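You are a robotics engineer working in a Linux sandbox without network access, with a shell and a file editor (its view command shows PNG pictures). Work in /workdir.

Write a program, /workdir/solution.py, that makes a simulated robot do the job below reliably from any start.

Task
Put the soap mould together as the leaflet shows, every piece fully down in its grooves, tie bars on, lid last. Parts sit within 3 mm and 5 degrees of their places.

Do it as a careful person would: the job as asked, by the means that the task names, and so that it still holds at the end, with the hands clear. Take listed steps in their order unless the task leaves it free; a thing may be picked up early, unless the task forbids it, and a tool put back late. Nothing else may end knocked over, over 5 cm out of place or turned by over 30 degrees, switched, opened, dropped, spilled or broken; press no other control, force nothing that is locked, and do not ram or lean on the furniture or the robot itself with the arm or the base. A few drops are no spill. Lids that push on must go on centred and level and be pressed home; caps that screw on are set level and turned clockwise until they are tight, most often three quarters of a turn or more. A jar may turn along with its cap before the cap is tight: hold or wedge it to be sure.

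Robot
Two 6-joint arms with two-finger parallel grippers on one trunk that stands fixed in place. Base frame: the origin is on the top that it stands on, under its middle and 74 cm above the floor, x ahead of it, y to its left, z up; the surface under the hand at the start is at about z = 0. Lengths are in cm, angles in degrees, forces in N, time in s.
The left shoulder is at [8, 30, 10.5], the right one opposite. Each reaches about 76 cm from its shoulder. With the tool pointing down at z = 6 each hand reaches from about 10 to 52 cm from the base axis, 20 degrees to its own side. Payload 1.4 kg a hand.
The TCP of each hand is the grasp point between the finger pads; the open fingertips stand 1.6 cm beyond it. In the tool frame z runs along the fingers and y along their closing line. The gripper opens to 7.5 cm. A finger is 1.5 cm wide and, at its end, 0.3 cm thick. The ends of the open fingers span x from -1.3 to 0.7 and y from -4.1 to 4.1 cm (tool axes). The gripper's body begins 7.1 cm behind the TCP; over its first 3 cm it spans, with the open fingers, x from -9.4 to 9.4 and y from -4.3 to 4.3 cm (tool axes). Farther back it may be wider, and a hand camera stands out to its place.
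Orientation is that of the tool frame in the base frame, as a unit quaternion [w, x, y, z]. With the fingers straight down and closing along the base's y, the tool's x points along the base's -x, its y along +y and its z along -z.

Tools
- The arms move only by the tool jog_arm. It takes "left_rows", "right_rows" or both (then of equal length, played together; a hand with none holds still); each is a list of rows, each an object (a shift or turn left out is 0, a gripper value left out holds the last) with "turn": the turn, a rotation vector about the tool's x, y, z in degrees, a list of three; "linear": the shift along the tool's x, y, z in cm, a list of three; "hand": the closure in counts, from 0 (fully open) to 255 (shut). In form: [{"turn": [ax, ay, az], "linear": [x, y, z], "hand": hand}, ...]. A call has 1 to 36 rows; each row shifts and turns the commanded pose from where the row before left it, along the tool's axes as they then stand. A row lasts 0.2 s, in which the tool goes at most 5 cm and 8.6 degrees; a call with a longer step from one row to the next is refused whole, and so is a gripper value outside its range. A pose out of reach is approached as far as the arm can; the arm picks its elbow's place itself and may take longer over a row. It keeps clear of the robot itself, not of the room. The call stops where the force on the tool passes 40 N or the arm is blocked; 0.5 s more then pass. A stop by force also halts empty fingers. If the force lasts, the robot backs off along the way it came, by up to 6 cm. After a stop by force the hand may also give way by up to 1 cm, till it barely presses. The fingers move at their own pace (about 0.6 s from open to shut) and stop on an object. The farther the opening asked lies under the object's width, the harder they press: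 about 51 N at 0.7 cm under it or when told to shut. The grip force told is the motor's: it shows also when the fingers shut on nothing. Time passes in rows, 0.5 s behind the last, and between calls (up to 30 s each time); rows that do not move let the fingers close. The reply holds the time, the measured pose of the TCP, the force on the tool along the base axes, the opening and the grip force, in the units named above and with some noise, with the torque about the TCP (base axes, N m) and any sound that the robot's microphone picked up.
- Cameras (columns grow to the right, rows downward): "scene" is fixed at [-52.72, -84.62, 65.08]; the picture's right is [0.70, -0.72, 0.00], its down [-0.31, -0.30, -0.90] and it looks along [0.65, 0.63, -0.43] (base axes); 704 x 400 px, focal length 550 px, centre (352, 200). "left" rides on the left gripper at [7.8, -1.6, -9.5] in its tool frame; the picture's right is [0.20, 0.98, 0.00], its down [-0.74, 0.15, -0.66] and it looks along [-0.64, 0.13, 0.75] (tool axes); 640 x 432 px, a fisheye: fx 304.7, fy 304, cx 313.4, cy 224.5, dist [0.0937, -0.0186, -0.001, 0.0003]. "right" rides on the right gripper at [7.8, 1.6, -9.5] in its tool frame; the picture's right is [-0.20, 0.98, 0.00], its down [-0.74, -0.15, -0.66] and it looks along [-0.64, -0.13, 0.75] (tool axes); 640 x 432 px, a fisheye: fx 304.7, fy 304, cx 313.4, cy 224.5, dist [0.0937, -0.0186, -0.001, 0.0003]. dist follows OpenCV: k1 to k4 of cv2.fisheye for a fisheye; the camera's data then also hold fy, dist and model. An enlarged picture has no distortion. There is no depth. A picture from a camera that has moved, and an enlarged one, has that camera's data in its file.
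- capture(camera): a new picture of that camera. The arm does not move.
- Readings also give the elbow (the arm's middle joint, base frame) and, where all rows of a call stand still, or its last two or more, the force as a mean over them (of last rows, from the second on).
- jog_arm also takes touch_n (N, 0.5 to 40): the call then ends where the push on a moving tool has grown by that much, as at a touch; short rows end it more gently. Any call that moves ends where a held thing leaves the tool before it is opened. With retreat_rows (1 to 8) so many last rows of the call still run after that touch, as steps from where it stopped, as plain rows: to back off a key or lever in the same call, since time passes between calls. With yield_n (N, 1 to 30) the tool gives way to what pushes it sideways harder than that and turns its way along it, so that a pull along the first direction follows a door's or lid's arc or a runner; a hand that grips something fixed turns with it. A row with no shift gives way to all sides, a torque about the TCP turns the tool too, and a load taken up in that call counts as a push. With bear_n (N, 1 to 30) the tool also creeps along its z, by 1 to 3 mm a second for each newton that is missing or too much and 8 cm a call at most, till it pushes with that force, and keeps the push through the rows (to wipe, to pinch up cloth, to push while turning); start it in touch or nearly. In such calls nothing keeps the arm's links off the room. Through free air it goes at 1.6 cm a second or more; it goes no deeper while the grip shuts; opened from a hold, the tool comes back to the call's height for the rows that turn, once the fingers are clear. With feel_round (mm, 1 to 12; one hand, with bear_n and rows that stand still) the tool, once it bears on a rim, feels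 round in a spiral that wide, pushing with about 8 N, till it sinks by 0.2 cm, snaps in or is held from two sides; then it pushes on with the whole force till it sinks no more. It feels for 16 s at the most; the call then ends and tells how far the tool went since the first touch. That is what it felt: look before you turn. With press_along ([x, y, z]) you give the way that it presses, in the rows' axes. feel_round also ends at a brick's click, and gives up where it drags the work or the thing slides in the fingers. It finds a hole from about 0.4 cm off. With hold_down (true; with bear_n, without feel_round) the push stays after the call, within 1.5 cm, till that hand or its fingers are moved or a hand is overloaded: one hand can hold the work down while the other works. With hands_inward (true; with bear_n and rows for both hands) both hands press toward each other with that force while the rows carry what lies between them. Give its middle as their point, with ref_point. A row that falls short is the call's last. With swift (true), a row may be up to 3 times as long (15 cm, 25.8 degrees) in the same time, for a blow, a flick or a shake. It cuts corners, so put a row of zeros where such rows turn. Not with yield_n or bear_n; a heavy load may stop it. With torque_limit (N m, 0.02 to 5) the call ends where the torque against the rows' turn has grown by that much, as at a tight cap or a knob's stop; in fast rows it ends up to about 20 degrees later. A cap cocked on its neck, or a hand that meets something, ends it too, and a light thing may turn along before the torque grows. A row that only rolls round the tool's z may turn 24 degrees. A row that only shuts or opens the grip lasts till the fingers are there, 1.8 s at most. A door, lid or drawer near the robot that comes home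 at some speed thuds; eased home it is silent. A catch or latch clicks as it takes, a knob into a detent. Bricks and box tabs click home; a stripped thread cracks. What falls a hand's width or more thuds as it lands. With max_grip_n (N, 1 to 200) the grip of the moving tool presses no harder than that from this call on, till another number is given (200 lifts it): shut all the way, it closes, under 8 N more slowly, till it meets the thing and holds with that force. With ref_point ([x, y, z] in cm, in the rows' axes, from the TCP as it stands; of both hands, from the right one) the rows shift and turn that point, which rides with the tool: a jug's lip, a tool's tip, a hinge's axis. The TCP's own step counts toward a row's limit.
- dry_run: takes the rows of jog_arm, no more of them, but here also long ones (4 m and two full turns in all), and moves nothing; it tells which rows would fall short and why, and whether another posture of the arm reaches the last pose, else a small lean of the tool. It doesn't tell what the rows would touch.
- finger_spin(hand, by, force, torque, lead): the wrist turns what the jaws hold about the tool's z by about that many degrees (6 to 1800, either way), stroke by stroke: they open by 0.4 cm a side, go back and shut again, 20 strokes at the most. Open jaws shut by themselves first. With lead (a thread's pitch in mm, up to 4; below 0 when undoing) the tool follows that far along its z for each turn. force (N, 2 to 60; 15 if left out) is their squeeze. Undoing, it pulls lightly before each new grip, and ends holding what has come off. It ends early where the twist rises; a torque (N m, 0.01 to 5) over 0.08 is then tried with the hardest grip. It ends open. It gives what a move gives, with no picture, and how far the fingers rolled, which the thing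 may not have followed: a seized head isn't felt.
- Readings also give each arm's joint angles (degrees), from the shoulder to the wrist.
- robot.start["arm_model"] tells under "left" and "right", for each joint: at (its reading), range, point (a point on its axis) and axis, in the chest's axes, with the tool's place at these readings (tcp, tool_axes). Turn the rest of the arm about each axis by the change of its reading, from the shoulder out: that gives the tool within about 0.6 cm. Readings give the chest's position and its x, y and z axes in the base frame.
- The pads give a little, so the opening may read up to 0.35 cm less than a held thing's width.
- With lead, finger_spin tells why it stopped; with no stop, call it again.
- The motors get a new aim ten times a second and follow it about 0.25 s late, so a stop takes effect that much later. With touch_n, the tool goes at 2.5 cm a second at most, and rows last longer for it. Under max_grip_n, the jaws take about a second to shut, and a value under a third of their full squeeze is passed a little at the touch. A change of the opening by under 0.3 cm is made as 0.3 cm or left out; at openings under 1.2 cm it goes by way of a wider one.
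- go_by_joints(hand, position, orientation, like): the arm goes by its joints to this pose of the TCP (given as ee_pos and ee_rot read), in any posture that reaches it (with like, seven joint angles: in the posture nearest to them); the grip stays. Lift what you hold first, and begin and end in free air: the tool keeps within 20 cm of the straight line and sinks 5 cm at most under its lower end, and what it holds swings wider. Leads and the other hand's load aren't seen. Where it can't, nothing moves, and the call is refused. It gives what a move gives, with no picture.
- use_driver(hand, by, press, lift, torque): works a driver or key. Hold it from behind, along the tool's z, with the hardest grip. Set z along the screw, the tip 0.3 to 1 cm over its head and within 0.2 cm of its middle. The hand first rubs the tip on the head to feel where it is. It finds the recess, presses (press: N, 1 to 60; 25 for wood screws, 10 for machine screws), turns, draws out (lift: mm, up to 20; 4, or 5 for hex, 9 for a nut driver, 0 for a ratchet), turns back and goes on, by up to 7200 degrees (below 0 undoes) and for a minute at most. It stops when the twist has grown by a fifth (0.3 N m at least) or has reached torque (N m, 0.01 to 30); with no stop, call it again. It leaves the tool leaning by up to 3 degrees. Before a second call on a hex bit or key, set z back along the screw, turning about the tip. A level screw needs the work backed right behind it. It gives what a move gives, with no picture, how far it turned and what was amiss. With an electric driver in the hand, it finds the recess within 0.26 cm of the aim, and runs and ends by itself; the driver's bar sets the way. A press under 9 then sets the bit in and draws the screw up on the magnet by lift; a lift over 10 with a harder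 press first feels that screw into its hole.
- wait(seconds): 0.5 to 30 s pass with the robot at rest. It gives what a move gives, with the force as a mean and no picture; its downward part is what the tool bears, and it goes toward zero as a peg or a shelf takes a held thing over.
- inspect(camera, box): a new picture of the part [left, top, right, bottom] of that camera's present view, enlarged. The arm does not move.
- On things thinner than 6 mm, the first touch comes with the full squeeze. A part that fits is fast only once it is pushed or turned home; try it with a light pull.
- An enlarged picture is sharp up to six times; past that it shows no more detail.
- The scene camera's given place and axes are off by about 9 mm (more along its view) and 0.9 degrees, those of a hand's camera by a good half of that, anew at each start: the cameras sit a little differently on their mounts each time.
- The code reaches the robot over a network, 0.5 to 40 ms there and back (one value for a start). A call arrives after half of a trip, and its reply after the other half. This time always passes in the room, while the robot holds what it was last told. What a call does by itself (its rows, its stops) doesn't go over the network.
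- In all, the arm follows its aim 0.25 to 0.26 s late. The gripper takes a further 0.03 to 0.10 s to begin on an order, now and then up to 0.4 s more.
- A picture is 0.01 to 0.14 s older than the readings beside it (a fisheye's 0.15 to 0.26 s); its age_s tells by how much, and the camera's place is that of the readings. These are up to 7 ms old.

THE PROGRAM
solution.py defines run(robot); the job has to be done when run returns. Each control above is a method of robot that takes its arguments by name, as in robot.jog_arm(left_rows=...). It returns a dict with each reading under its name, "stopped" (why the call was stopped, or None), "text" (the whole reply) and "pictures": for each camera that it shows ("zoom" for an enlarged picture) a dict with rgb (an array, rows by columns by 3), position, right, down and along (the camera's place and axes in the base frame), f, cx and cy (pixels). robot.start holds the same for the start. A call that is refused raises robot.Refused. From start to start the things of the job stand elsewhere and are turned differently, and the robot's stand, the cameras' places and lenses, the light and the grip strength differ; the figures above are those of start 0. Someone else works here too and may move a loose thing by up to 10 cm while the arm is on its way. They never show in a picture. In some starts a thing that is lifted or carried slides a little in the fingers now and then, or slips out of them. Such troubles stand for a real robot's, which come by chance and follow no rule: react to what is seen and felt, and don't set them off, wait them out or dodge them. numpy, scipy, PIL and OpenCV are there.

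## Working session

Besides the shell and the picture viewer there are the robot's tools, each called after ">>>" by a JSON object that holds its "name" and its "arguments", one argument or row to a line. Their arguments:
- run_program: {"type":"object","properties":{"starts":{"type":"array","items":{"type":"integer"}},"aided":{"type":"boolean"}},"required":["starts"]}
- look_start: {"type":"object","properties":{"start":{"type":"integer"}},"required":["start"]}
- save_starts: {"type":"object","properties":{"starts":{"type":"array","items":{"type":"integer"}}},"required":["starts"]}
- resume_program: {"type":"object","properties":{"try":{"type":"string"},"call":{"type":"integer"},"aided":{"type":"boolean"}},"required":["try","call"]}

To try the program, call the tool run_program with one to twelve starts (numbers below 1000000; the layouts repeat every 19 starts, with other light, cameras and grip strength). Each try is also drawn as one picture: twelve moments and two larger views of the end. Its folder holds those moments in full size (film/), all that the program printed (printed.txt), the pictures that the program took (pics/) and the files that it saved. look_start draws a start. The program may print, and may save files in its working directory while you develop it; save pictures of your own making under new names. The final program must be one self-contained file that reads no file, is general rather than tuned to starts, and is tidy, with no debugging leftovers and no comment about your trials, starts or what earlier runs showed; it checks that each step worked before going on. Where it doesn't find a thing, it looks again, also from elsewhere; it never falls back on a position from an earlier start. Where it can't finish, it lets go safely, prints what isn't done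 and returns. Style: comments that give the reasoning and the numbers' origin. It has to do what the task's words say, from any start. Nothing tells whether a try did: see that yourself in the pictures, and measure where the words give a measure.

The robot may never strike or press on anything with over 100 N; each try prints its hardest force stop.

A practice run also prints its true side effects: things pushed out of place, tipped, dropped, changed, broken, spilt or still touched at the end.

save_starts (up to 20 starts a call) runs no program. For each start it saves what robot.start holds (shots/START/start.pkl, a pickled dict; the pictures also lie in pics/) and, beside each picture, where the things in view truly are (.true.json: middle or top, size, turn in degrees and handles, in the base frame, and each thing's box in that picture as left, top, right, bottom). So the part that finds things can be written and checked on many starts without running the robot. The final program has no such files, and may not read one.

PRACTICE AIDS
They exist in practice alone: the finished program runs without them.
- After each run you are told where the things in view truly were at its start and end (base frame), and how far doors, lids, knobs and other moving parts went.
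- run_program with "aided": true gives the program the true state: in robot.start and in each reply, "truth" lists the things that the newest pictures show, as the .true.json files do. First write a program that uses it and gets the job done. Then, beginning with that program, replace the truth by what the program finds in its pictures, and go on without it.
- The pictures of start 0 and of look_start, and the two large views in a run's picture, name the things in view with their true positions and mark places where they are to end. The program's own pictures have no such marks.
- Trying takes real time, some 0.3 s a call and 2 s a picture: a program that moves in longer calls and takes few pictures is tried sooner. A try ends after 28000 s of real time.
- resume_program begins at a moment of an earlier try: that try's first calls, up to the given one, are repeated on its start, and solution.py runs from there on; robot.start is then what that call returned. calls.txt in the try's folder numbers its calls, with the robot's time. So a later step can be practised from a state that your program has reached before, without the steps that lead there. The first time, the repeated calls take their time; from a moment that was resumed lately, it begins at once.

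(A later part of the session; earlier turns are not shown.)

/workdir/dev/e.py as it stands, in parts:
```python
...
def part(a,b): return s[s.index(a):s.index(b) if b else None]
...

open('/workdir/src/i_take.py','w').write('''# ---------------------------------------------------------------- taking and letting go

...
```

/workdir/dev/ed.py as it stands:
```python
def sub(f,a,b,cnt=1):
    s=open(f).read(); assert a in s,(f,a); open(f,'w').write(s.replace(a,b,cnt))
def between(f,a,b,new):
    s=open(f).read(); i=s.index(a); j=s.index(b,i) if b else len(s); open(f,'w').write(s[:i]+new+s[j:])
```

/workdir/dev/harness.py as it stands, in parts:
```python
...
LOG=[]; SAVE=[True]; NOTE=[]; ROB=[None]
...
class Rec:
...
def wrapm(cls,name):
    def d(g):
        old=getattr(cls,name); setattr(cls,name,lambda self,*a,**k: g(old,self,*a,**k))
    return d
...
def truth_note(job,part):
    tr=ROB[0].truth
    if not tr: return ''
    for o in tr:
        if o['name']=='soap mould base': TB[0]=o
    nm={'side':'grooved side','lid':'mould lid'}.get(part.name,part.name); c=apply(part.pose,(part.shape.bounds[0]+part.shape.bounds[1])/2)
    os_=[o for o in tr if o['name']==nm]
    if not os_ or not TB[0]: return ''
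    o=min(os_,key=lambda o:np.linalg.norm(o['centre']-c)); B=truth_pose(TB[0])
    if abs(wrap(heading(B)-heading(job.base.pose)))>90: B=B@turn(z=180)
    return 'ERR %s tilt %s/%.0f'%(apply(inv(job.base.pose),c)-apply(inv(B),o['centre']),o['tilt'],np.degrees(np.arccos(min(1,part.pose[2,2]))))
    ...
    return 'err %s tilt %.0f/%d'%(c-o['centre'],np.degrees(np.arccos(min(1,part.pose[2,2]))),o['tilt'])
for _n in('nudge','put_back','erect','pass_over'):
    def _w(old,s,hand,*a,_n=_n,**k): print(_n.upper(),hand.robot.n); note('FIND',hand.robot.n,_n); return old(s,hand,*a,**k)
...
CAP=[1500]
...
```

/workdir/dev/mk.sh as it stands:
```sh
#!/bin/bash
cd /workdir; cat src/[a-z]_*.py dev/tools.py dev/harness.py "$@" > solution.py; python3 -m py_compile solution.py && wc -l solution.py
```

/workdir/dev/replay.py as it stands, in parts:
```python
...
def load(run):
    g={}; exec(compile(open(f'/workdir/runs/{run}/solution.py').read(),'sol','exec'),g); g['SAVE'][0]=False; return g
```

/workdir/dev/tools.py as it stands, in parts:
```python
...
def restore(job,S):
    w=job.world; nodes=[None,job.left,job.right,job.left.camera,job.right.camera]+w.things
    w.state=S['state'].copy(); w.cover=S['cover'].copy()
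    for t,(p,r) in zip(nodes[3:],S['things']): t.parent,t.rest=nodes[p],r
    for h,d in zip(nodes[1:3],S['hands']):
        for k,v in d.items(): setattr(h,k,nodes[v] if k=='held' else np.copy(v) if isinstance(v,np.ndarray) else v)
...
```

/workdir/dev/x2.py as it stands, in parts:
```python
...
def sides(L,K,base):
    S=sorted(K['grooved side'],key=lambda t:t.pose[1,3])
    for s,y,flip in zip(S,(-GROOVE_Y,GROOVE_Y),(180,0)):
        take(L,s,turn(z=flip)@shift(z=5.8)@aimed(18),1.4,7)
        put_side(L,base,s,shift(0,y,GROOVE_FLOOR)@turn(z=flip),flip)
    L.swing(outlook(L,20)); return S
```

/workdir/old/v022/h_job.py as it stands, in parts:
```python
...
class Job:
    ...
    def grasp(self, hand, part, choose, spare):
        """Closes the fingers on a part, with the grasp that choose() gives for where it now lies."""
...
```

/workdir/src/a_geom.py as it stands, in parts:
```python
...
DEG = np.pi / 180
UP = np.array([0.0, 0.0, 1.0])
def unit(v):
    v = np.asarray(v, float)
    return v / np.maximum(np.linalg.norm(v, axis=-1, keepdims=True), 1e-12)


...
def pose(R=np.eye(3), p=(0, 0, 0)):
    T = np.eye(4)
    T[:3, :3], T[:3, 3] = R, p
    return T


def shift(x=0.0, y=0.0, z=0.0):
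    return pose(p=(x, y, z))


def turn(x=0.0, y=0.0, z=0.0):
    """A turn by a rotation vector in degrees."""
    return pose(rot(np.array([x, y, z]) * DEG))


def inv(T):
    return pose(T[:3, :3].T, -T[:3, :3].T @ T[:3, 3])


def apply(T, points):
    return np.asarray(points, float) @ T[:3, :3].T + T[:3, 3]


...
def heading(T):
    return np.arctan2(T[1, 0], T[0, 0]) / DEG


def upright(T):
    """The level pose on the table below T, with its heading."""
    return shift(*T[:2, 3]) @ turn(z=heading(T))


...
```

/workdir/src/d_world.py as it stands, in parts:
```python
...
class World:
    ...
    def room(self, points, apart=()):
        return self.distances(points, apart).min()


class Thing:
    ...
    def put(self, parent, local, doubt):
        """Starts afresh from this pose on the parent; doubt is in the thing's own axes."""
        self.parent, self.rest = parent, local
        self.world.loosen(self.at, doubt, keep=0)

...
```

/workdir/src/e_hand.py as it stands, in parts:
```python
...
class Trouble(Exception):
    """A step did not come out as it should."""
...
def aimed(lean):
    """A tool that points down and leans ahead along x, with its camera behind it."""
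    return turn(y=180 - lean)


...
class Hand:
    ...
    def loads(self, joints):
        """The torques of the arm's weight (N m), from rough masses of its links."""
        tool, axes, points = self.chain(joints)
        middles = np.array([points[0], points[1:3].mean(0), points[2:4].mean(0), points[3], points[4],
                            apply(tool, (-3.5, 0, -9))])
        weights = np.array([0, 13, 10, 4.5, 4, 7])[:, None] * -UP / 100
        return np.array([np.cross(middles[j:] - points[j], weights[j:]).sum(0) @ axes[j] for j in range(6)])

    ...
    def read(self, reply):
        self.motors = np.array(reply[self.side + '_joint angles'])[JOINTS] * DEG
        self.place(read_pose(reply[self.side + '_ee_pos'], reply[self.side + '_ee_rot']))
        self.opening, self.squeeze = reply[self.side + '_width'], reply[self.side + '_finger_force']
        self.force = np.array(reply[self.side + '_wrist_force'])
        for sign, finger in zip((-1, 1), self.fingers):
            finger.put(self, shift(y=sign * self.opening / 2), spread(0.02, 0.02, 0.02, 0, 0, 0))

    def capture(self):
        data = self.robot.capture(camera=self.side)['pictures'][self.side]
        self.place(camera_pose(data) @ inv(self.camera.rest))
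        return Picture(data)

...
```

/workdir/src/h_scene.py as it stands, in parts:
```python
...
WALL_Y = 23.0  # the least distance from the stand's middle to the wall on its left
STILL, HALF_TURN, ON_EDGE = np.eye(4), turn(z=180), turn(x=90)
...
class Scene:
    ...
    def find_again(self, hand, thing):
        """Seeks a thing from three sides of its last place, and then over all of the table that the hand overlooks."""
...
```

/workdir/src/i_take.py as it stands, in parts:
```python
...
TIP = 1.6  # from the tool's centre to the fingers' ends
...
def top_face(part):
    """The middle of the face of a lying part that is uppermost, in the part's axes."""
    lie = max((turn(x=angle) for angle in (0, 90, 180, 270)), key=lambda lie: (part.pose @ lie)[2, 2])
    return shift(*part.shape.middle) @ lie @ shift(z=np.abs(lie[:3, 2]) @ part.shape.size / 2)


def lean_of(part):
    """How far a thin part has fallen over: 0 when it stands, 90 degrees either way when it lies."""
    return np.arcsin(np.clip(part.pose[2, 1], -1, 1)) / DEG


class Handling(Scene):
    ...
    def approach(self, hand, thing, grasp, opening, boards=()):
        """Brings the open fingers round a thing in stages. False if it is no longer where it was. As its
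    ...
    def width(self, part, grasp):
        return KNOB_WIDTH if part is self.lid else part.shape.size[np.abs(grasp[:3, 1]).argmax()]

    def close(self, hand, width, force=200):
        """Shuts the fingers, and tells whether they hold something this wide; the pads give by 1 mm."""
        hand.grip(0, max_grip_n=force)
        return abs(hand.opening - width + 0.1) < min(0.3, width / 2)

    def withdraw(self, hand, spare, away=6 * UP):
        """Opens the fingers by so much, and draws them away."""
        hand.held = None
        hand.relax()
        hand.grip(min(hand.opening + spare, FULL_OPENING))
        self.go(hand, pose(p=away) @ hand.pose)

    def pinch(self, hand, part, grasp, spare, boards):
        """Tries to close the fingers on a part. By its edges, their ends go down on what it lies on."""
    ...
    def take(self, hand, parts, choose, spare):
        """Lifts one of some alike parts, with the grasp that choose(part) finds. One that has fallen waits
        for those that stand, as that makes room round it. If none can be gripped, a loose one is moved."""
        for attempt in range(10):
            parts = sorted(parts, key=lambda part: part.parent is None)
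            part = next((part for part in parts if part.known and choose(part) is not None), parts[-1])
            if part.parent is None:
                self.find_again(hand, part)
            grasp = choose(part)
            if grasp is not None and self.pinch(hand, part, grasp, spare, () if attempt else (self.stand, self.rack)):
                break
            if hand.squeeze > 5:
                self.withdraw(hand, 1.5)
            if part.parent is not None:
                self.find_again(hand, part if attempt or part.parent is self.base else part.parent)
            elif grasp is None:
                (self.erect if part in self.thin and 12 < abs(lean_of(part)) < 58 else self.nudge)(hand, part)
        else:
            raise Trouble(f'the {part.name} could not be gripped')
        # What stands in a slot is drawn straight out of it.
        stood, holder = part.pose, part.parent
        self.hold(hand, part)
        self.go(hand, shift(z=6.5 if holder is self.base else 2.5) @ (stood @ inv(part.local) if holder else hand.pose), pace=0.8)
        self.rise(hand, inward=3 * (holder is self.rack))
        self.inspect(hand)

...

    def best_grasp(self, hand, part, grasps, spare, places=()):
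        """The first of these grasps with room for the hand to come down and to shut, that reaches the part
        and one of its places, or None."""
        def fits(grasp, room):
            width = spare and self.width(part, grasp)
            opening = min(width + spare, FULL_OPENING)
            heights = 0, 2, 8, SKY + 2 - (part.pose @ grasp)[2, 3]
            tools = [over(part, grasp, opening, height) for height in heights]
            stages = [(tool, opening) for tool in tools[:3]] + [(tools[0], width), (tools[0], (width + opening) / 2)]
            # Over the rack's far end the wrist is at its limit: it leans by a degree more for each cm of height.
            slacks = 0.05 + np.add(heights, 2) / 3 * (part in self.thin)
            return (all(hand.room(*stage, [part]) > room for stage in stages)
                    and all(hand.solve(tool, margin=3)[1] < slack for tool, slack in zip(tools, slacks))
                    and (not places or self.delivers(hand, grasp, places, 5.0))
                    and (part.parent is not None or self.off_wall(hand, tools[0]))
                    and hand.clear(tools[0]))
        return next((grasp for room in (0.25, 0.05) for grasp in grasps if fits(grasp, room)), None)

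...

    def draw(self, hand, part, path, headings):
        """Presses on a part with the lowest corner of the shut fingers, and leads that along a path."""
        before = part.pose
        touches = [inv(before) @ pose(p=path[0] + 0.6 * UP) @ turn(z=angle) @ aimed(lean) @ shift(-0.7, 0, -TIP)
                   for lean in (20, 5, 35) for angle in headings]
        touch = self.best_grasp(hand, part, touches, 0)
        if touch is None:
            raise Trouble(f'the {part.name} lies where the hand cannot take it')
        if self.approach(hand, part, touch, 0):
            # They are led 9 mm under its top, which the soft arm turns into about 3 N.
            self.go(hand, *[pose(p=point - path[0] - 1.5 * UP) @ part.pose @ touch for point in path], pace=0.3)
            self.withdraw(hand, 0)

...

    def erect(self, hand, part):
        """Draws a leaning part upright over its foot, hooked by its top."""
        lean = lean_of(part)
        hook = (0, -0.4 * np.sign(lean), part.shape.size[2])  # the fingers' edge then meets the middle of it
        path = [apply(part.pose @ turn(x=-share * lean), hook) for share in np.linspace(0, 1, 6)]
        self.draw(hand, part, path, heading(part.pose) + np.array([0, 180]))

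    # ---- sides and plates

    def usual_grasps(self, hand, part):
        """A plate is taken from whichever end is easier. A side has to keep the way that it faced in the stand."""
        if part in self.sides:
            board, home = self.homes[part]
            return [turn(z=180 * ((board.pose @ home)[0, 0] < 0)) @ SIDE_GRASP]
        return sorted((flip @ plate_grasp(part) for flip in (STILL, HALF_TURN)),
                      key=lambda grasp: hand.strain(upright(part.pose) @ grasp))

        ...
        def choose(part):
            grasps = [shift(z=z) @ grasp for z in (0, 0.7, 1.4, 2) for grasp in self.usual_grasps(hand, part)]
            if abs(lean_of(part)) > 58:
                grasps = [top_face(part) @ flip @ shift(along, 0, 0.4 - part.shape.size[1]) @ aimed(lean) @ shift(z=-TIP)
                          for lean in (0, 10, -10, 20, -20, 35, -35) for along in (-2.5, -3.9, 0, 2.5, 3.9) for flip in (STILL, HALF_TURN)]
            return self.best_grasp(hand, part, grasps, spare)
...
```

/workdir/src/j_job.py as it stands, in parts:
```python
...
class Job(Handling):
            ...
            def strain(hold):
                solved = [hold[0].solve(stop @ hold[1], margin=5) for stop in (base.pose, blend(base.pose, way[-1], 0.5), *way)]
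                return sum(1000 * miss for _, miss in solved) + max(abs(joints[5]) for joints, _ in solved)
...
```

View /workdir/pics/m.png

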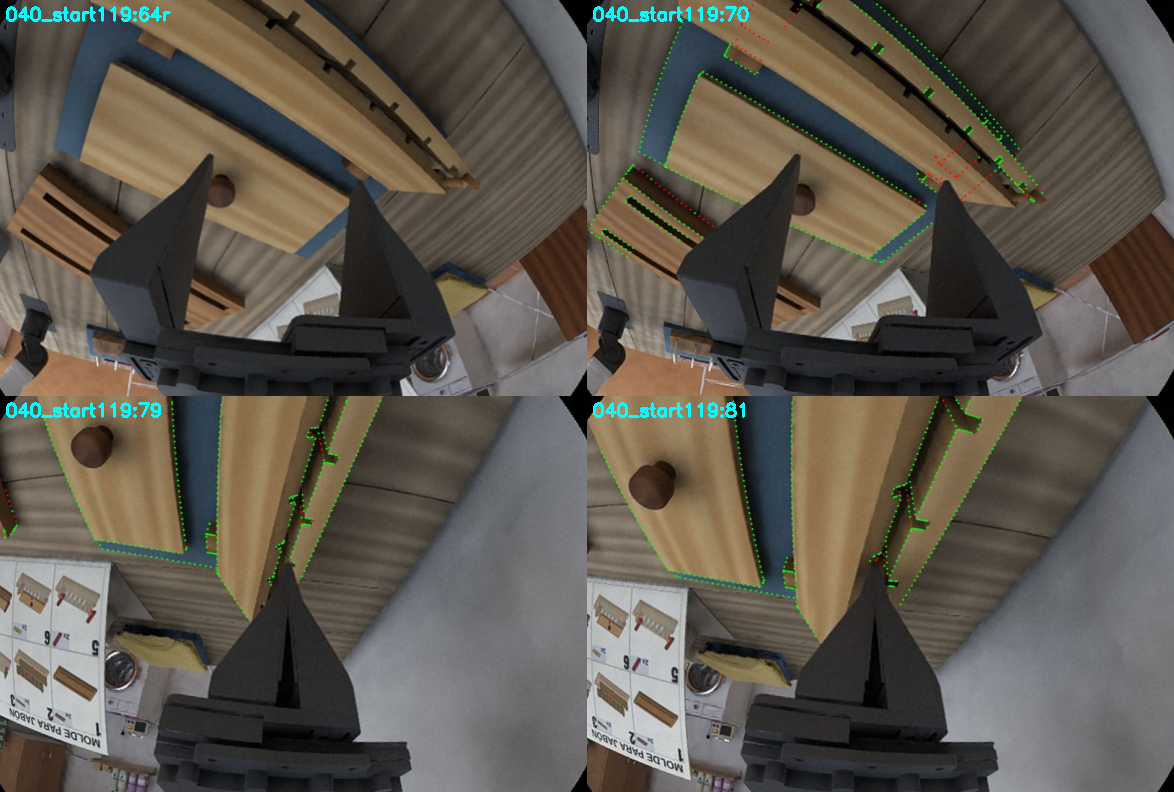

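```bash
cd /workdir/dev && ls; cat tools.py | sed -n 20,60p; cat x11.py; cat replay.py; sed -n 70,90p ../runs/040_start119/calls.txt | cut -c1-120
```

```text
b2.sh
back.py
base0.py
bench.py
bench2.py
calib.pkl
calib.py
calib2.py
cam.py
cases.py
cases_a.pkl
cases_b.pkl
col.py
col2.py
d.json
dims.py
dims2.py
drag.py
e.py
e1.py
e2.py
e3.py
e4.py
e5.py
ed.py
es.py
es2.py
fin.py
fing.py
gather.py
harness.py
hc.py
held.py
held2.py
ih.py
j1.py
j2.py
j3.py
jl.py
kin.py
lag.py
lay.py
lib.py
mk.sh
mm.py
mo.py
moves.py
notes.py
nv.py
pins.py
planes.py
raw.py
rch.py
reach.py
reach2.py
rect.py
replay.py
sc.py
sl.py
snap.py
st.py
stub.py
sv.py
t1.py
t2.py
t3.py
t4.py
t_po.py
t_po2.py
t_po3.py
td.py
td2.py
td3.py
tf.py
tf2.py
tf3.py
tg.py
tl.py
tl2.py
tm.py
tools.py
tr.py
v1.py
v2.py
views.py
watch.py
x1.py
x10.py
x11.py
x12.py
x13.py
x2.py
x3.py
x4.py
x5.py
x6.py
x7.py
x8.py
x9.py
z1.py
      hands=[dict({k:np.copy(getattr(h,k)) for k in('reading','command','joints','motors','load','lead','trail','force')},opening=h.opening,gripped=h.gripped,width=h.width,held=ix(h.held)) for h in nodes[1:3]])
def restore(job,S):
    w=job.world; nodes=[None,job.left,job.right,job.left.camera,job.right.camera]+w.things
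    w.state=S['state'].copy(); w.cover=S['cover'].copy()
    for t,(p,r) in zip(nodes[3:],S['things']): t.parent,t.rest=nodes[p],r
    for h,d in zip(nodes[1:3],S['hands']):
        for k,v in d.items(): setattr(h,k,nodes[v] if k=='held' else np.copy(v) if isinstance(v,np.ndarray) else v)
def DEBUG(l): pass
# ======== experiment: the first side is let go leaning / lying
CAP[0]=420
def leaned(job,lean,dy,z):
    h=job.left; job.take_thin(h,job.sides,2.2); p=h.held; board,home=job.homes[p]
    sgn=np.sign((board.pose@home)[1,1])
    place=board.pose@shift(y=dy,z=z)@home@turn(x=-sgn*lean)
    job.fly(h,shift(z=3)@place@inv(p.local)); job.go(h,place@inv(p.local),pace=.5)
    h.held=None; p.put(None,p.pose,np.zeros(6)); h.grip(h.opening+1.0); job.go(h,h.pose@shift(z=-6)); job.rise(h)
_s2=Job.steps
def steps3(job):
    S=_s2(job); k=0
    a=(30,0,1.0) if k else (-35,-1,2.0)
    print('LEAN',a)
    return S[:2]+[('x',lambda:leaned(job,*a))]+S[2:4]
Job.steps=steps3
import pickle,cv2,glob,os,numpy as np
class Done(BaseException): pass
class Replay:
    Refused=RuntimeError
    def __init__(s,run,upto=10**9):
        s.dir=f'/workdir/runs/{run}'; s.L=pickle.load(open(s.dir+'/log.pkl','rb')); s.start=s.L[0][2]; s.n=0; s.upto=upto; s.truth=s.start.get('truth')
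        s.files={}
        for f in sorted(glob.glob(s.dir+'/pics/*.png'),key=lambda f:int(os.path.basename(f).split('_')[0]))[3:]: s.files.setdefault(f[:-4].split('_')[-1],[]).append(f)
        s.at={}; cnt={}
        for i,(n,a,r) in enumerate(s.L[1:],1):
            for c in r.get('pictures',{}): k=cnt.get(c,0); cnt[c]=k+1; s.at[i,c]=s.files[c][k] if k<len(s.files.get(c,[])) else None
    def reply(s,i):
        n,a,r=s.L[i]; r=dict(r)
        if r.get('pictures'): r['pictures']={c:dict(p,rgb=cv2.imread(s.at[i,c])[...,::-1].copy()) for c,p in r['pictures'].items()}
        return r
    def __getattr__(s,name):
        def f(**k):
            s.n+=1
            if s.n>=len(s.L) or s.n>s.upto: raise Done()
            assert s.L[s.n][0]==name,(s.n,name,s.L[s.n][0])
            r=s.reply(s.n)
            if 'truth' in r and name=='capture': s.truth=r['truth']
            return r
        return f
def load(run):
    g={}; exec(compile(open(f'/workdir/runs/{run}/solution.py').read(),'sol','exec'),g); g['SAVE'][0]=False; return g
70 142.7 s capture
71 148.4 s jog_arm
72 148.4 s capture
73 152.6 s jog_arm
74 152.6 s capture
75 179.2 s jog_arm
76 180.1 s jog_arm
77 180.2 s capture
78 181.7 s jog_arm
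79 181.7 s capture
80 183.4 s jog_arm
81 183.4 s capture
82 189.4 s jog_arm
83 190.4 s jog_arm
84 192.1 s jog_arm
85 193.5 s jog_arm
86 196.5 s jog_arm
87 196.6 s capture
88 202.5 s jog_arm
89 202.5 s capture
90 207.3 s jog_arm
```

```bash
cd /workdir/dev && cat > rs.py <<'E'
# rs.py run call extra.py : builds a solution that resumes with the state of that capture; extra.py defines todo(job)
import sys,pickle,zlib,base64,numpy as np,os
run,n=sys.argv[1],int(sys.argv[2]); d=f'/workdir/runs/{run}/'
st=dict(pickle.load(open(d+'log.pkl','rb'))[0][2]); st['pictures']={c:dict(p,rgb=np.zeros_like(p['rgb'])) for c,p in st['pictures'].items()}
blob=base64.b64encode(zlib.compress(pickle.dumps((st,pickle.load(open(d+'snaps.pkl','rb'))[n]))))
open('/tmp/xr.py','w').write(f'''
import zlib,base64
ST,SN=pickle.loads(zlib.decompress(base64.b64decode({blob!r})))
_ri=Rec.__init__
def _rinit(s,robot): _ri(s,robot); s.start=ST; LOG[0]=('start',{{}},ST)
Rec.__init__=_rinit
@wrapm(Job,'__init__')
def _(old,s,*a,**k):
    old(s,*a,**k); restore(s,SN); s.wall=s.stand.pose[1,3]+WALL_Y
    s.done={{t for t in s.world.things if t.parent is s.base}}; s.handled={{t for t in s.thin if t.parent is None}}|s.done
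_s2=Job.steps
Job.steps=lambda job: todo(job,_s2(job))
'''+open(sys.argv[3]).read())
os.system('bash /workdir/dev/mk.sh /tmp/xr.py')
E
cat > /tmp/todo.py <<'E'
CAP[0]=120
def todo(job,S):
    h=job.left; part=job.sides[0]
    def go():
        lean=lean_of(part); before=part.pose
        hook=(0,-0.4*np.sign(lean),part.shape.size[2]); p0=apply(before,hook)
        touches=[inv(before)@pose(p=p0+0.6*UP)@turn(z=a)@aimed(l)@shift(-0.7,0,-TIP) for l in(20,5,35) for a in heading(before)+np.array([0,180])]
        touch=job.best_grasp(h,part,touches,0); print(job.approach(h,part,touch,0)); before=part.pose; T0=before@touch
        def tip(): return apply(inv(before)@h.pose,(0.7,0,TIP)).round(2)
        print('start',tip())
        for share,depth in [(0,0.5),(0,1.0),(0,1.6),(.2,1.6),(.4,1.6),(.6,1.6),(.8,1.6),(1,1.6)]:
            p=apply(before@turn(x=-share*lean),np.subtract(hook,(0,0,depth)))
            job.go(h,pose(p=p-apply(before,hook)-0.6*UP)@T0,pace=.3); h.capture()
            print(h.robot.n,share,depth,tip(),h.force,[(o['centre'],o['tilt']) for o in h.robot.truth if o['name']=='grooved side'])
        job.withdraw(h,0); job.find_again(h,part)
    return [('x',go)]
E
python3 rs.py 040_start119 74 /tmp/todo.py
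```

```text
2315 solution.py
```

>>> {"name": "resume_program", "arguments": {
  "try": "040_start119",
  "call": 74,
  "aided": true
}}

```text
start 119: the program ran to its end; ended at 162 s after 6 calls; force stops 0; side effects: none; picture: runs/041_start119/film.png
truly, at the start (base frame, cm): soap mould base middle [21.0, -3.1, 1.3], turned -64.0 degrees; grooved side middle [36.4, 44.0, 6.0], turned -8.0 degrees; grooved side middle [35.6, 38.5, 6.0], turned 172.0 degrees; mould lid middle [34.1, 28.3, 3.4], turned -8.0 degrees; end board middle [50.5, -31.5, 4.4], turned 0.0 degrees; end board middle [45.9, -31.5, 4.4], turned 0.0 degrees; divider middle [41.3, -31.5, 4.2], turned 0.0 degrees; divider middle [36.7, -31.5, 4.2], turned 0.0 degrees; divider middle [32.1, -31.5, 4.2], turned 0.0 degrees; divider middle [27.5, -31.5, 4.2], turned 0.0 degrees; divider middle [22.9, -31.5, 4.2], turned 0.0 degrees; tie bar middle [29.6, -50.7, 0.8], turned -90.0 degrees; tie bar middle [43.0, -46.0, 2.2], turned -4.0 degrees; soap mould dividers board middle [36.5, -36.5, 1.5], turned -90.0 degrees; soap mould sides board middle [34.9, 34.1, 1.5], turned -98.0 degrees; leaflet middle [64.5, -3.0, 13.3], turned -90.0 degrees
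truly, at the end (base frame, cm): soap mould base middle [27.4, 5.7, 1.3], turned -28.0 degrees; grooved side middle [36.4, 44.4, 6.0], turned -8.0 degrees; grooved side middle [35.3, 41.2, 6.1], turned 172.0 degrees; mould lid middle [34.1, 28.3, 3.4], turned -8.0 degrees; end board middle [50.5, -31.5, 4.4], turned 0.0 degrees; end board middle [45.9, -31.5, 4.4], turned 0.0 degrees; divider middle [41.3, -31.5, 4.2], turned 0.0 degrees; divider middle [36.7, -31.5, 4.2], turned 0.0 degrees; divider middle [32.1, -31.5, 4.2], turned 0.0 degrees; divider middle [27.5, -31.5, 4.2], turned 0.0 degrees; divider middle [22.9, -31.5, 4.2], turned 0.0 degrees; tie bar middle [29.6, -50.7, 0.8], turned -90.0 degrees; tie bar middle [43.0, -46.0, 2.2], turned -4.0 degrees; soap mould sides board middle [34.9, 34.1, 1.5], turned -98.0 degrees; soap mould dividers board middle [36.5, -36.5, 1.5], turned -90.0 degrees
Stopped: matmul: Input operand 0 does not have enough dimensions (has 0, gufunc core with signature (n?,k),(k,m?)->(n?,m?) requires 1). Not done: x
```

```bash
cd /workdir && tail -20 runs/041_start119/note.txt | cut -c1-160
```

```text
  grip 2 (7.5,) 7.5 0.1
  grip 5 (7.5,) 7.5 0.0
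```

```bash
cd /workdir/dev && python3 rs.py 040_start119 77 /tmp/todo.py
```

```text
2315 solution.py
```

>>> {"name": "resume_program", "arguments": {
  "try": "040_start119",
  "call": 77,
  "aided": true
}}

```text
start 119: the program ran to its end; ended at 220 s after 32 calls; force stops 0; side effects: none; picture: runs/042_start119/film.png
truly, at the start (base frame, cm): soap mould base middle [21.0, -3.1, 1.3], turned -64.0 degrees; grooved side middle [36.4, 44.0, 6.0], turned -8.0 degrees; grooved side middle [35.6, 38.5, 6.0], turned 172.0 degrees; mould lid middle [34.1, 28.3, 3.4], turned -8.0 degrees; end board middle [50.5, -31.5, 4.4], turned 0.0 degrees; end board middle [45.9, -31.5, 4.4], turned 0.0 degrees; divider middle [41.3, -31.5, 4.2], turned 0.0 degrees; divider middle [36.7, -31.5, 4.2], turned 0.0 degrees; divider middle [32.1, -31.5, 4.2], turned 0.0 degrees; divider middle [27.5, -31.5, 4.2], turned 0.0 degrees; divider middle [22.9, -31.5, 4.2], turned 0.0 degrees; tie bar middle [29.6, -50.7, 0.8], turned -90.0 degrees; tie bar middle [43.0, -46.0, 2.2], turned -4.0 degrees; soap mould dividers board middle [36.5, -36.5, 1.5], turned -90.0 degrees; soap mould sides board middle [34.9, 34.1, 1.5], turned -98.0 degrees; leaflet middle [64.5, -3.0, 13.3], turned -90.0 degrees
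truly, at the end (base frame, cm): soap mould base middle [27.4, 5.7, 1.3], turned -28.0 degrees; grooved side middle [36.4, 44.4, 6.0], turned -8.0 degrees; grooved side middle [35.3, 41.2, 6.1], turned 172.0 degrees; mould lid middle [36.4, 30.3, 3.4], turned -8.0 degrees; end board middle [50.5, -31.5, 4.4], turned 0.0 degrees; end board middle [45.9, -31.5, 4.4], turned 0.0 degrees; divider middle [41.3, -31.5, 4.2], turned 0.0 degrees; divider middle [36.7, -31.5, 4.2], turned 0.0 degrees; divider middle [32.1, -31.5, 4.2], turned 0.0 degrees; divider middle [27.5, -31.5, 4.2], turned 0.0 degrees; divider middle [22.9, -31.5, 4.2], turned 0.0 degrees; tie bar middle [29.6, -50.7, 0.8], turned -90.0 degrees; tie bar middle [43.0, -46.0, 2.2], turned -4.0 degrees; soap mould sides board middle [34.9, 34.1, 1.5], turned -98.0 degrees; soap mould dividers board middle [36.5, -36.5, 1.5], turned -90.0 degrees
True
start [ 0.08 -0.08  7.75]
9 0 0.5 [ 0.   -0.39  7.4 ] [0.6 2.  2.9] [([36.4, 44.4, 6.0], 7), ([35.3, 41.2, 6.1], 41)]
11 0 1.0 [-0.04 -0.53  7.4 ] [1.  3.5 1.9] [([36.4, 44.4, 6.0], 7), ([35.3, 41.2, 6.1], 41)]
13 0 1.6 [-0.11 -0.62  7.38] [0.9 3.2 4.8] [([36.4, 44.4, 6.0], 7), ([35.3, 41.2, 6.1], 41)]
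15 0.2 1.6 [-0.11 -0.52  7.39] [0.4 5.1 2.7] [([36.4, 44.4, 6.0], 7), ([35.3, 41.2, 6.2], 41)]
17 0.4 1.6 [-0.19 -0.03  7.4 ] [-0.9  3.4  1.5] [([36.4, 44.4, 6.0], 7), ([35.3, 41.1, 6.3], 39)]
19 0.6 1.6 [-0.13  1.99  5.78] [ 0.7 -0.1  0.6] [([36.4, 44.4, 6.0], 7), ([35.3, 41.2, 6.1], 41)]
21 0.8 1.6 [-0.28  2.78  5.24] [1.6 1.8 0.1] [([36.4, 44.4, 6.0], 7), ([35.3, 41.2, 6.1], 41)]
23 1 1.6 [-0.19  3.42  4.72] [0.8 1.3 0.6] [([36.4, 44.4, 6.0], 7), ([35.3, 41.2, 6.1], 41)]
FIND 26 32 side False lean 41 err [-0.08  0.06  0.12] tilt 41/41
The soap mould is put together.
```

```bash
cd /workdir/dev && sed -i 's/for share,depth in \[.*\]:/for share,depth in [(0,1.0),(0,2),(0,3.2),(.15,3.2),(.3,3.2),(.45,3.2),(.6,3.2),(.8,3.2),(1,3.2)]:/' /tmp/todo.py && python3 rs.py 040_start119 77 /tmp/todo.py
```

```text
2315 solution.py
```

>>> {"name": "resume_program", "arguments": {
  "try": "040_start119",
  "call": 77,
  "aided": true
}}

```text
start 119: the program ran to its end; ended at 232 s after 34 calls; force stops 0; side effects: none; picture: runs/043_start119/film.png
truly, at the start (base frame, cm): soap mould base middle [21.0, -3.1, 1.3], turned -64.0 degrees; grooved side middle [36.4, 44.0, 6.0], turned -8.0 degrees; grooved side middle [35.6, 38.5, 6.0], turned 172.0 degrees; mould lid middle [34.1, 28.3, 3.4], turned -8.0 degrees; end board middle [50.5, -31.5, 4.4], turned 0.0 degrees; end board middle [45.9, -31.5, 4.4], turned 0.0 degrees; divider middle [41.3, -31.5, 4.2], turned 0.0 degrees; divider middle [36.7, -31.5, 4.2], turned 0.0 degrees; divider middle [32.1, -31.5, 4.2], turned 0.0 degrees; divider middle [27.5, -31.5, 4.2], turned 0.0 degrees; divider middle [22.9, -31.5, 4.2], turned 0.0 degrees; tie bar middle [29.6, -50.7, 0.8], turned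 -90.0 degrees; tie bar middle [43.0, -46.0, 2.2], turned -4.0 degrees; soap mould dividers board middle [36.5, -36.5, 1.5], turned -90.0 degrees; soap mould sides board middle [34.9, 34.1, 1.5], turned -98.0 degrees; leaflet middle [64.5, -3.0, 13.3], turned -90.0 degrees
truly, at the end (base frame, cm): soap mould base middle [27.4, 5.7, 1.3], turned -28.0 degrees; grooved side middle [36.5, 44.4, 6.0], turned -8.0 degrees; grooved side middle [35.3, 41.2, 6.1], turned 172.0 degrees; mould lid middle [34.1, 28.3, 3.4], turned -8.0 degrees; end board middle [50.5, -31.5, 4.4], turned 0.0 degrees; end board middle [45.9, -31.5, 4.4], turned 0.0 degrees; divider middle [41.3, -31.5, 4.2], turned 0.0 degrees; divider middle [36.7, -31.5, 4.2], turned 0.0 degrees; divider middle [32.1, -31.5, 4.2], turned 0.0 degrees; divider middle [27.5, -31.5, 4.2], turned 0.0 degrees; divider middle [22.9, -31.5, 4.2], turned 0.0 degrees; tie bar middle [29.6, -50.7, 0.8], turned -90.0 degrees; tie bar middle [43.0, -46.0, 2.2], turned -4.0 degrees; soap mould sides board middle [34.9, 34.1, 1.5], turned -98.0 degrees; soap mould dividers board middle [36.5, -36.5, 1.5], turned -90.0 degrees
True
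start [-0.03  0.01  7.81]
9 0 1.0 [-0.12 -0.57  7.37] [0.4 2.3 4. ] [([36.4, 44.4, 6.0], 7), ([35.3, 41.2, 6.1], 41)]
11 0 2 [-0.15 -0.71  7.35] [-1.5  3.5  4.2] [([36.4, 44.4, 6.0], 7), ([35.3, 41.2, 6.1], 41)]
13 0 3.2 [-0.21 -0.91  7.18] [-1.6  3.9  8.7] [([36.4, 44.4, 6.0], 7), ([35.3, 41.2, 6.1], 41)]
15 0.15 3.2 [-0.23 -0.85  7.21] [-2.5  4.2  6.1] [([36.4, 44.4, 6.0], 7), ([35.3, 41.2, 6.1], 41)]
17 0.3 3.2 [-0.23 -0.84  7.2 ] [-2.9  5.9  4. ] [([36.4, 44.4, 6.0], 7), ([35.3, 41.2, 6.2], 41)]
19 0.45 3.2 [-0.25 -0.75  7.2 ] [-2.6  7.   3.7] [([36.4, 44.4, 6.0], 6), ([35.3, 41.2, 6.2], 41)]
21 0.6 3.2 [-0.3  -0.61  7.22] [-2.2  6.1  3.8] [([36.4, 44.3, 6.0], 6), ([35.3, 41.1, 6.2], 40)]
23 0.8 3.2 [-0.3  -0.1   7.31] [-1.4  7.   5.1] [([36.4, 44.3, 6.0], 6), ([35.3, 40.9, 6.4], 37)]
25 1 3.2 [-0.96  0.58  7.29] [-0.5  7.3  5.4] [([36.4, 44.4, 6.0], 6), ([35.3, 41.1, 6.2], 40)]
FIND 28 34 side False lean 41 err [-0.08  0.07  0.12] tilt 41/41
The soap mould is put together.
```

```bash
cd /workdir/dev && cat > /tmp/todo.py <<'E'
CAP[0]=120
def todo(job,S):
    h=job.left; part=job.sides[0]
    def go():
        lean=lean_of(part); before=part.pose; OP=4.0
        hook=(0,-0.1*np.sign(lean),part.shape.size[2]); p0=apply(before,hook)
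        touches=[]
        for l in (5,15):
          for flip in (STILL,HALF_TURN):
            R=inv(shift(*before[:2,3]))@upright(before)@turn(x=np.sign(lean)*-20)@flip@aimed(l)
            toward=np.sign(R[:3,1]@before[:3,2])
            touches.append(inv(before)@pose(p=p0+0.6*UP)@R@shift(-0.3,-toward*OP/2,-TIP))
        touch=min(touches[:2],key=lambda t:h.strain(before@t)); print(h.strain(before@touch),(before@touch)[:3,2]); toward=np.sign(touch[2,1])
        print(job.approach(h,part,touch,OP)); before=part.pose; T0=before@touch
        def tip(): return apply(inv(before)@h.pose,(0.3,toward*OP/2,TIP)).round(2)
        print('start',tip())
        for share,depth in [(0,1.0),(0,2),(.15,2),(.3,2),(.45,2),(.6,2),(.8,2),(1,2)]:
            p=apply(before@turn(x=-share*lean),np.subtract(hook,(0,0,depth)))
            job.go(h,pose(p=p-apply(before,hook)-0.6*UP)@T0,pace=.3); h.capture()
            print(h.robot.n,share,depth,tip(),h.force,[(o['centre'],o['tilt']) for o in h.robot.truth if o['name']=='grooved side'])
        job.withdraw(h,0); job.find_again(h,part)
    return [('x',go)]
E
python3 rs.py 040_start119 77 /tmp/todo.py
```

```text
2321 solution.py
```

>>> {"name": "resume_program", "arguments": {
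  "try": "040_start119",
  "call": 77,
  "aided": true
}}

```text
start 119: the program ran to its end; ended at 222 s after 32 calls; force stops 0; side effects: none; picture: runs/044_start119/film.png
truly, at the start (base frame, cm): soap mould base middle [21.0, -3.1, 1.3], turned -64.0 degrees; grooved side middle [36.4, 44.0, 6.0], turned -8.0 degrees; grooved side middle [35.6, 38.5, 6.0], turned 172.0 degrees; mould lid middle [34.1, 28.3, 3.4], turned -8.0 degrees; end board middle [50.5, -31.5, 4.4], turned 0.0 degrees; end board middle [45.9, -31.5, 4.4], turned 0.0 degrees; divider middle [41.3, -31.5, 4.2], turned 0.0 degrees; divider middle [36.7, -31.5, 4.2], turned 0.0 degrees; divider middle [32.1, -31.5, 4.2], turned 0.0 degrees; divider middle [27.5, -31.5, 4.2], turned 0.0 degrees; divider middle [22.9, -31.5, 4.2], turned 0.0 degrees; tie bar middle [29.6, -50.7, 0.8], turned -90.0 degrees; tie bar middle [43.0, -46.0, 2.2], turned -4.0 degrees; soap mould dividers board middle [36.5, -36.5, 1.5], turned -90.0 degrees; soap mould sides board middle [34.9, 34.1, 1.5], turned -98.0 degrees; leaflet middle [64.5, -3.0, 13.3], turned -90.0 degrees
truly, at the end (base frame, cm): soap mould base middle [27.4, 5.7, 1.3], turned -28.0 degrees; grooved side middle [36.4, 43.9, 6.0], turned -8.0 degrees; grooved side middle [34.2, 33.5, 5.4], turned 172.0 degrees; mould lid middle [36.4, 30.3, 3.4], turned -8.0 degrees; end board middle [50.5, -31.5, 4.4], turned 0.0 degrees; end board middle [45.9, -31.5, 4.4], turned 0.0 degrees; divider middle [41.3, -31.5, 4.2], turned 0.0 degrees; divider middle [36.7, -31.5, 4.2], turned 0.0 degrees; divider middle [32.1, -31.5, 4.2], turned 0.0 degrees; divider middle [27.5, -31.5, 4.2], turned 0.0 degrees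; divider middle [22.9, -31.5, 4.2], turned 0.0 degrees; tie bar middle [29.6, -50.7, 0.8], turned -90.0 degrees; tie bar middle [43.0, -46.0, 2.2], turned -4.0 degrees; soap mould sides board middle [34.9, 34.1, 1.5], turned -98.0 degrees; soap mould dividers board middle [36.5, -36.5, 1.5], turned -90.0 degrees
0.2077161408386154 [ 0.14  0.32 -0.94]
True
start [-0.04  0.27  7.85]
9 0 1.0 [-0.09 -0.45  7.19] [2.  1.5 2.8] [([36.4, 44.4, 6.0], 7), ([35.3, 41.2, 6.1], 41)]
11 0 2 [-0.14 -0.72  7.  ] [1.8 2.9 2.5] [([36.4, 44.4, 6.0], 7), ([35.3, 41.2, 6.1], 41)]
13 0.15 2 [-0.17 -0.58  7.  ] [1.8 4.8 2.4] [([36.4, 44.4, 6.0], 7), ([35.3, 41.1, 6.2], 40)]
15 0.3 2 [-0.17 -0.13  7.04] [0.9 5.3 3.3] [([36.4, 44.3, 6.0], 6), ([35.2, 40.9, 6.4], 37)]
17 0.45 2 [-0.2   0.48  7.09] [-0.4  4.5  2.5] [([36.4, 44.3, 6.0], 5), ([35.2, 40.7, 6.6], 32)]
19 0.6 2 [-0.34  1.66  5.42] [0.8 0.2 0.9] [([36.4, 44.2, 6.0], 4), ([34.9, 38.9, 7.5], 7)]
21 0.8 2 [-0.21  2.45  4.45] [1.2 1.  0.5] [([36.4, 43.9, 6.0], 0), ([34.8, 38.0, 7.6], 4)]
23 1 2 [-0.24  2.99  3.9 ] [-0.2 -0.2  0. ] [([36.4, 43.9, 6.0], 0), ([34.5, 35.8, 7.2], 32)]
FIND 26 32 side False lean -66 err [-0.14 -0.04  0.08] tilt 66/66
The soap mould is put together.
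```

```bash
cd /workdir/src && python3 - <<'E'
import sys; sys.path.insert(0,'/workdir/dev')
from ed import *
f='i_take.py'
between(f,'    def draw(self, hand, part, path, headings):','    # ---- sides and plates','''    def touch(self, hand, part, touches, opening):
        """Comes to the first of these poses on a part that has room, and returns it; None if the part has moved."""
        touch = self.best_grasp(hand, part, touches, opening, pinches=False)
        if touch is None:
            raise Trouble(f'the {part.name} lies where the hand cannot take it')
        return touch if self.approach(hand, part, touch, opening) else None

    def nudge(self, hand, part):
        """Draws a lying part 3 cm with the lowest corner of the shut fingers: away from what is in the way, and to easier reach."""
        top = part.pose @ top_face(part)
        outline = apply(part.pose, part.shape.points[::10]) + 0.3 * UP
        ways = np.array([turn(z=heading(top) + angle)[:3, 0] for angle in range(0, 360, 30)])
        runs = np.cumprod([[self.world.room(outline + length * way, [part]) > -0.2 for length in np.arange(0.5, 5.1, 0.5)]
                           for way in ways], axis=1).sum(1) / 2
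        out = (top[:3, 3] - hand.points[0]) * (1, 1, 0)
        wish = runs @ ways / len(ways) + (32 * unit(out) - out) / 15
        runs[top[1, 3] + 4.5 * ways[:, 1] > self.wall - 10] = 0
        way = ways[np.argmax(ways @ wish + runs)]
        # The fingers come down behind the middle, so that it doesn't tip, or ahead of the lid's knob.
        start = inv(part.pose) @ pose(p=top[:3, 3] + (4.2 if part is self.lid else -0.4) * way + 0.6 * UP)
        touch = self.touch(hand, part, [start @ turn(z=np.arctan2(out[1], out[0]) / DEG + aside) @ aimed(lean) @ shift(-0.7, 0, -TIP)
                                        for lean in (20, 5, 35) for aside in (0, 45, -45, 90, -90)], 0)
        if touch is not None:
            # They are led 9 mm under its top, which the soft arm turns into about 3 N. It lags by a third of the way.
            self.go(hand, *[pose(p=length * way - 1.5 * UP) @ part.pose @ touch for length in (0, 4.5)], pace=0.3)
            self.withdraw(hand, 0)
            part.put(None, pose(p=2.5 * way) @ part.pose, np.zeros(6))

    def hook(self, hand, part):
        """Tries to grip a leaning part that leaves no room for a finger under it. One pad presses on
        its top, led 2 cm too far, and draws it up till that finger drops behind it."""
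        lean, (_, thick, height) = lean_of(part), part.shape.size
        # The hand begins rolled the other way by half of the lean, and so ends about as upright as the part.
        start = shift(z=height + 0.6) @ turn(x=-1.5 * lean) @ shift(y=np.sign(lean) * (thick / 2 + 1))
        touch = self.touch(hand, part, [start @ shift(z=z) @ pose(grasp[:3, :3]) @ shift(-0.7, 0, -TIP)
                                        for z in (0, 0.3) for grasp in self.usual_grasps(hand, part)], thick + 2)
        if touch is None:
            return False
        self.go(hand, *[part.pose @ turn(x=-share * lean) @ shift(z=-2.6) @ touch for share in np.linspace(0, 0.65, 5)], pace=0.3)
        part.put(None, part.pose @ turn(x=-0.8 * lean), np.zeros(6))
        return self.close(hand, thick)

''')
sub(f,'''    def best_grasp(self, hand, part, grasps, spare, places=()):''','''    def best_grasp(self, hand, part, grasps, spare, places=(), pinches=True):''')
sub(f,'width = spare and self.width(part, grasp)','width = pinches * self.width(part, grasp)')
between(f,'''            grasp = choose(part)
            if grasp is not None and self.pinch''','''        else:
            raise Trouble(f'the {part.name} could not be gripped')''','''            grasp = choose(part)
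            if grasp is not None:
                if self.pinch(hand, part, grasp, spare, () if attempt else (self.stand, self.rack)):
                    break
            elif part.parent is None:
                if part not in self.thin or not 12 < abs(lean_of(part)) < 58:
                    self.nudge(hand, part)
                elif self.hook(hand, part):
                    break
            if hand.squeeze > 5 and hand.opening < 0.1 or hand.squeeze > 5:
                self.withdraw(hand, 1.5)
            if part.parent is not None:
                self.find_again(hand, part if attempt or part.parent is self.base else part.parent)
''')
sub(f,'if hand.squeeze > 5 and hand.opening < 0.1 or hand.squeeze > 5:','if hand.squeeze > 5:')
E
sed -i "s/('nudge','put_back','erect','pass_over')/('nudge','put_back','hook','pass_over')/" ../dev/harness.py
cat > /tmp/todo.py <<'E'
CAP[0]=250
def todo(job,S): return S[2:4]
E
cd ../dev; python3 rs.py 040_start119 77 /tmp/todo.py; sed -n '/def take(self/,/def inspect/p' ../src/i_take.py
```

```text
2310 solution.py
    def take(self, hand, parts, choose, spare):
        """Lifts one of some alike parts, with the grasp that choose(part) finds. One that has fallen waits
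        for those that stand, as that makes room round it. If none can be gripped, a loose one is moved."""
        for attempt in range(10):
            parts = sorted(parts, key=lambda part: part.parent is None)
            part = next((part for part in parts if part.known and choose(part) is not None), parts[-1])
            if part.parent is None:
                self.find_again(hand, part)
            grasp = choose(part)
            if grasp is not None:
                if self.pinch(hand, part, grasp, spare, () if attempt else (self.stand, self.rack)):
                    break
            elif part.parent is None:
                if part not in self.thin or not 12 < abs(lean_of(part)) < 58:
                    self.nudge(hand, part)
                elif self.hook(hand, part):
                    break
            if hand.squeeze > 5:
                self.withdraw(hand, 1.5)
            if part.parent is not None:
                self.find_again(hand, part if attempt or part.parent is self.base else part.parent)
        else:
            raise Trouble(f'the {part.name} could not be gripped')
        # What stands in a slot is drawn straight out of it.
        stood, holder = part.pose, part.parent
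        self.hold(hand, part)
        self.go(hand, shift(z=6.5 if holder is self.base else 2.5) @ (stood @ inv(part.local) if holder else hand.pose), pace=0.8)
        self.rise(hand, inward=3 * (holder is self.rack))
        self.inspect(hand)

    def inspect(self, hand):
```

>>> {"name": "resume_program", "arguments": {
  "try": "040_start119",
  "call": 77,
  "aided": true
}}

```text
start 119: the program ran to its end; ended at 599 s after 131 calls; force stops 0; side effects: none; picture: runs/045_start119/film.png
truly, at the start (base frame, cm): soap mould base middle [21.0, -3.1, 1.3], turned -64.0 degrees; grooved side middle [36.4, 44.0, 6.0], turned -8.0 degrees; grooved side middle [35.6, 38.5, 6.0], turned 172.0 degrees; mould lid middle [34.1, 28.3, 3.4], turned -8.0 degrees; end board middle [50.5, -31.5, 4.4], turned 0.0 degrees; end board middle [45.9, -31.5, 4.4], turned 0.0 degrees; divider middle [41.3, -31.5, 4.2], turned 0.0 degrees; divider middle [36.7, -31.5, 4.2], turned 0.0 degrees; divider middle [32.1, -31.5, 4.2], turned 0.0 degrees; divider middle [27.5, -31.5, 4.2], turned 0.0 degrees; divider middle [22.9, -31.5, 4.2], turned 0.0 degrees; tie bar middle [29.6, -50.7, 0.8], turned -90.0 degrees; tie bar middle [43.0, -46.0, 2.2], turned -4.0 degrees; soap mould dividers board middle [36.5, -36.5, 1.5], turned -90.0 degrees; soap mould sides board middle [34.9, 34.1, 1.5], turned -98.0 degrees; leaflet middle [64.5, -3.0, 13.3], turned -90.0 degrees
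truly, at the end (base frame, cm): soap mould base middle [24.1, -1.2, 1.3], turned -31.0 degrees; grooved side middle [26.7, 3.0, 5.8], turned -31.0 degrees; grooved side middle [34.8, 21.0, 6.0], turned 149.0 degrees; mould lid middle [29.8, 11.3, 3.4], turned -31.0 degrees; end board middle [50.5, -31.5, 4.4], turned 0.0 degrees; end board middle [45.9, -31.5, 4.4], turned 0.0 degrees; divider middle [41.3, -31.5, 4.2], turned 0.0 degrees; divider middle [36.7, -31.5, 4.2], turned 0.0 degrees; divider middle [32.1, -31.5, 4.2], turned 0.0 degrees; divider middle [27.5, -31.5, 4.2], turned 0.0 degrees; divider middle [22.9, -31.5, 4.2], turned 0.0 degrees; tie bar middle [29.6, -50.7, 0.8], turned -90.0 degrees; tie bar middle [43.0, -46.0, 2.2], turned -4.0 degrees; soap mould dividers board middle [36.5, -36.5, 1.5], turned -90.0 degrees; soap mould sides board middle [33.0, 16.8, 1.5], turned -121.0 degrees
FIND 0 6 side False lean 41 err [-0.11  0.07  0.12] tilt 41/41
HOOK 6
SLID 38 side [ 0.74  0.14 -0.1   0.97 -7.59 -0.31]
FIND 38 46 base False lean -0 
Stopped: the side was not found. Not done: side
s-+77
```

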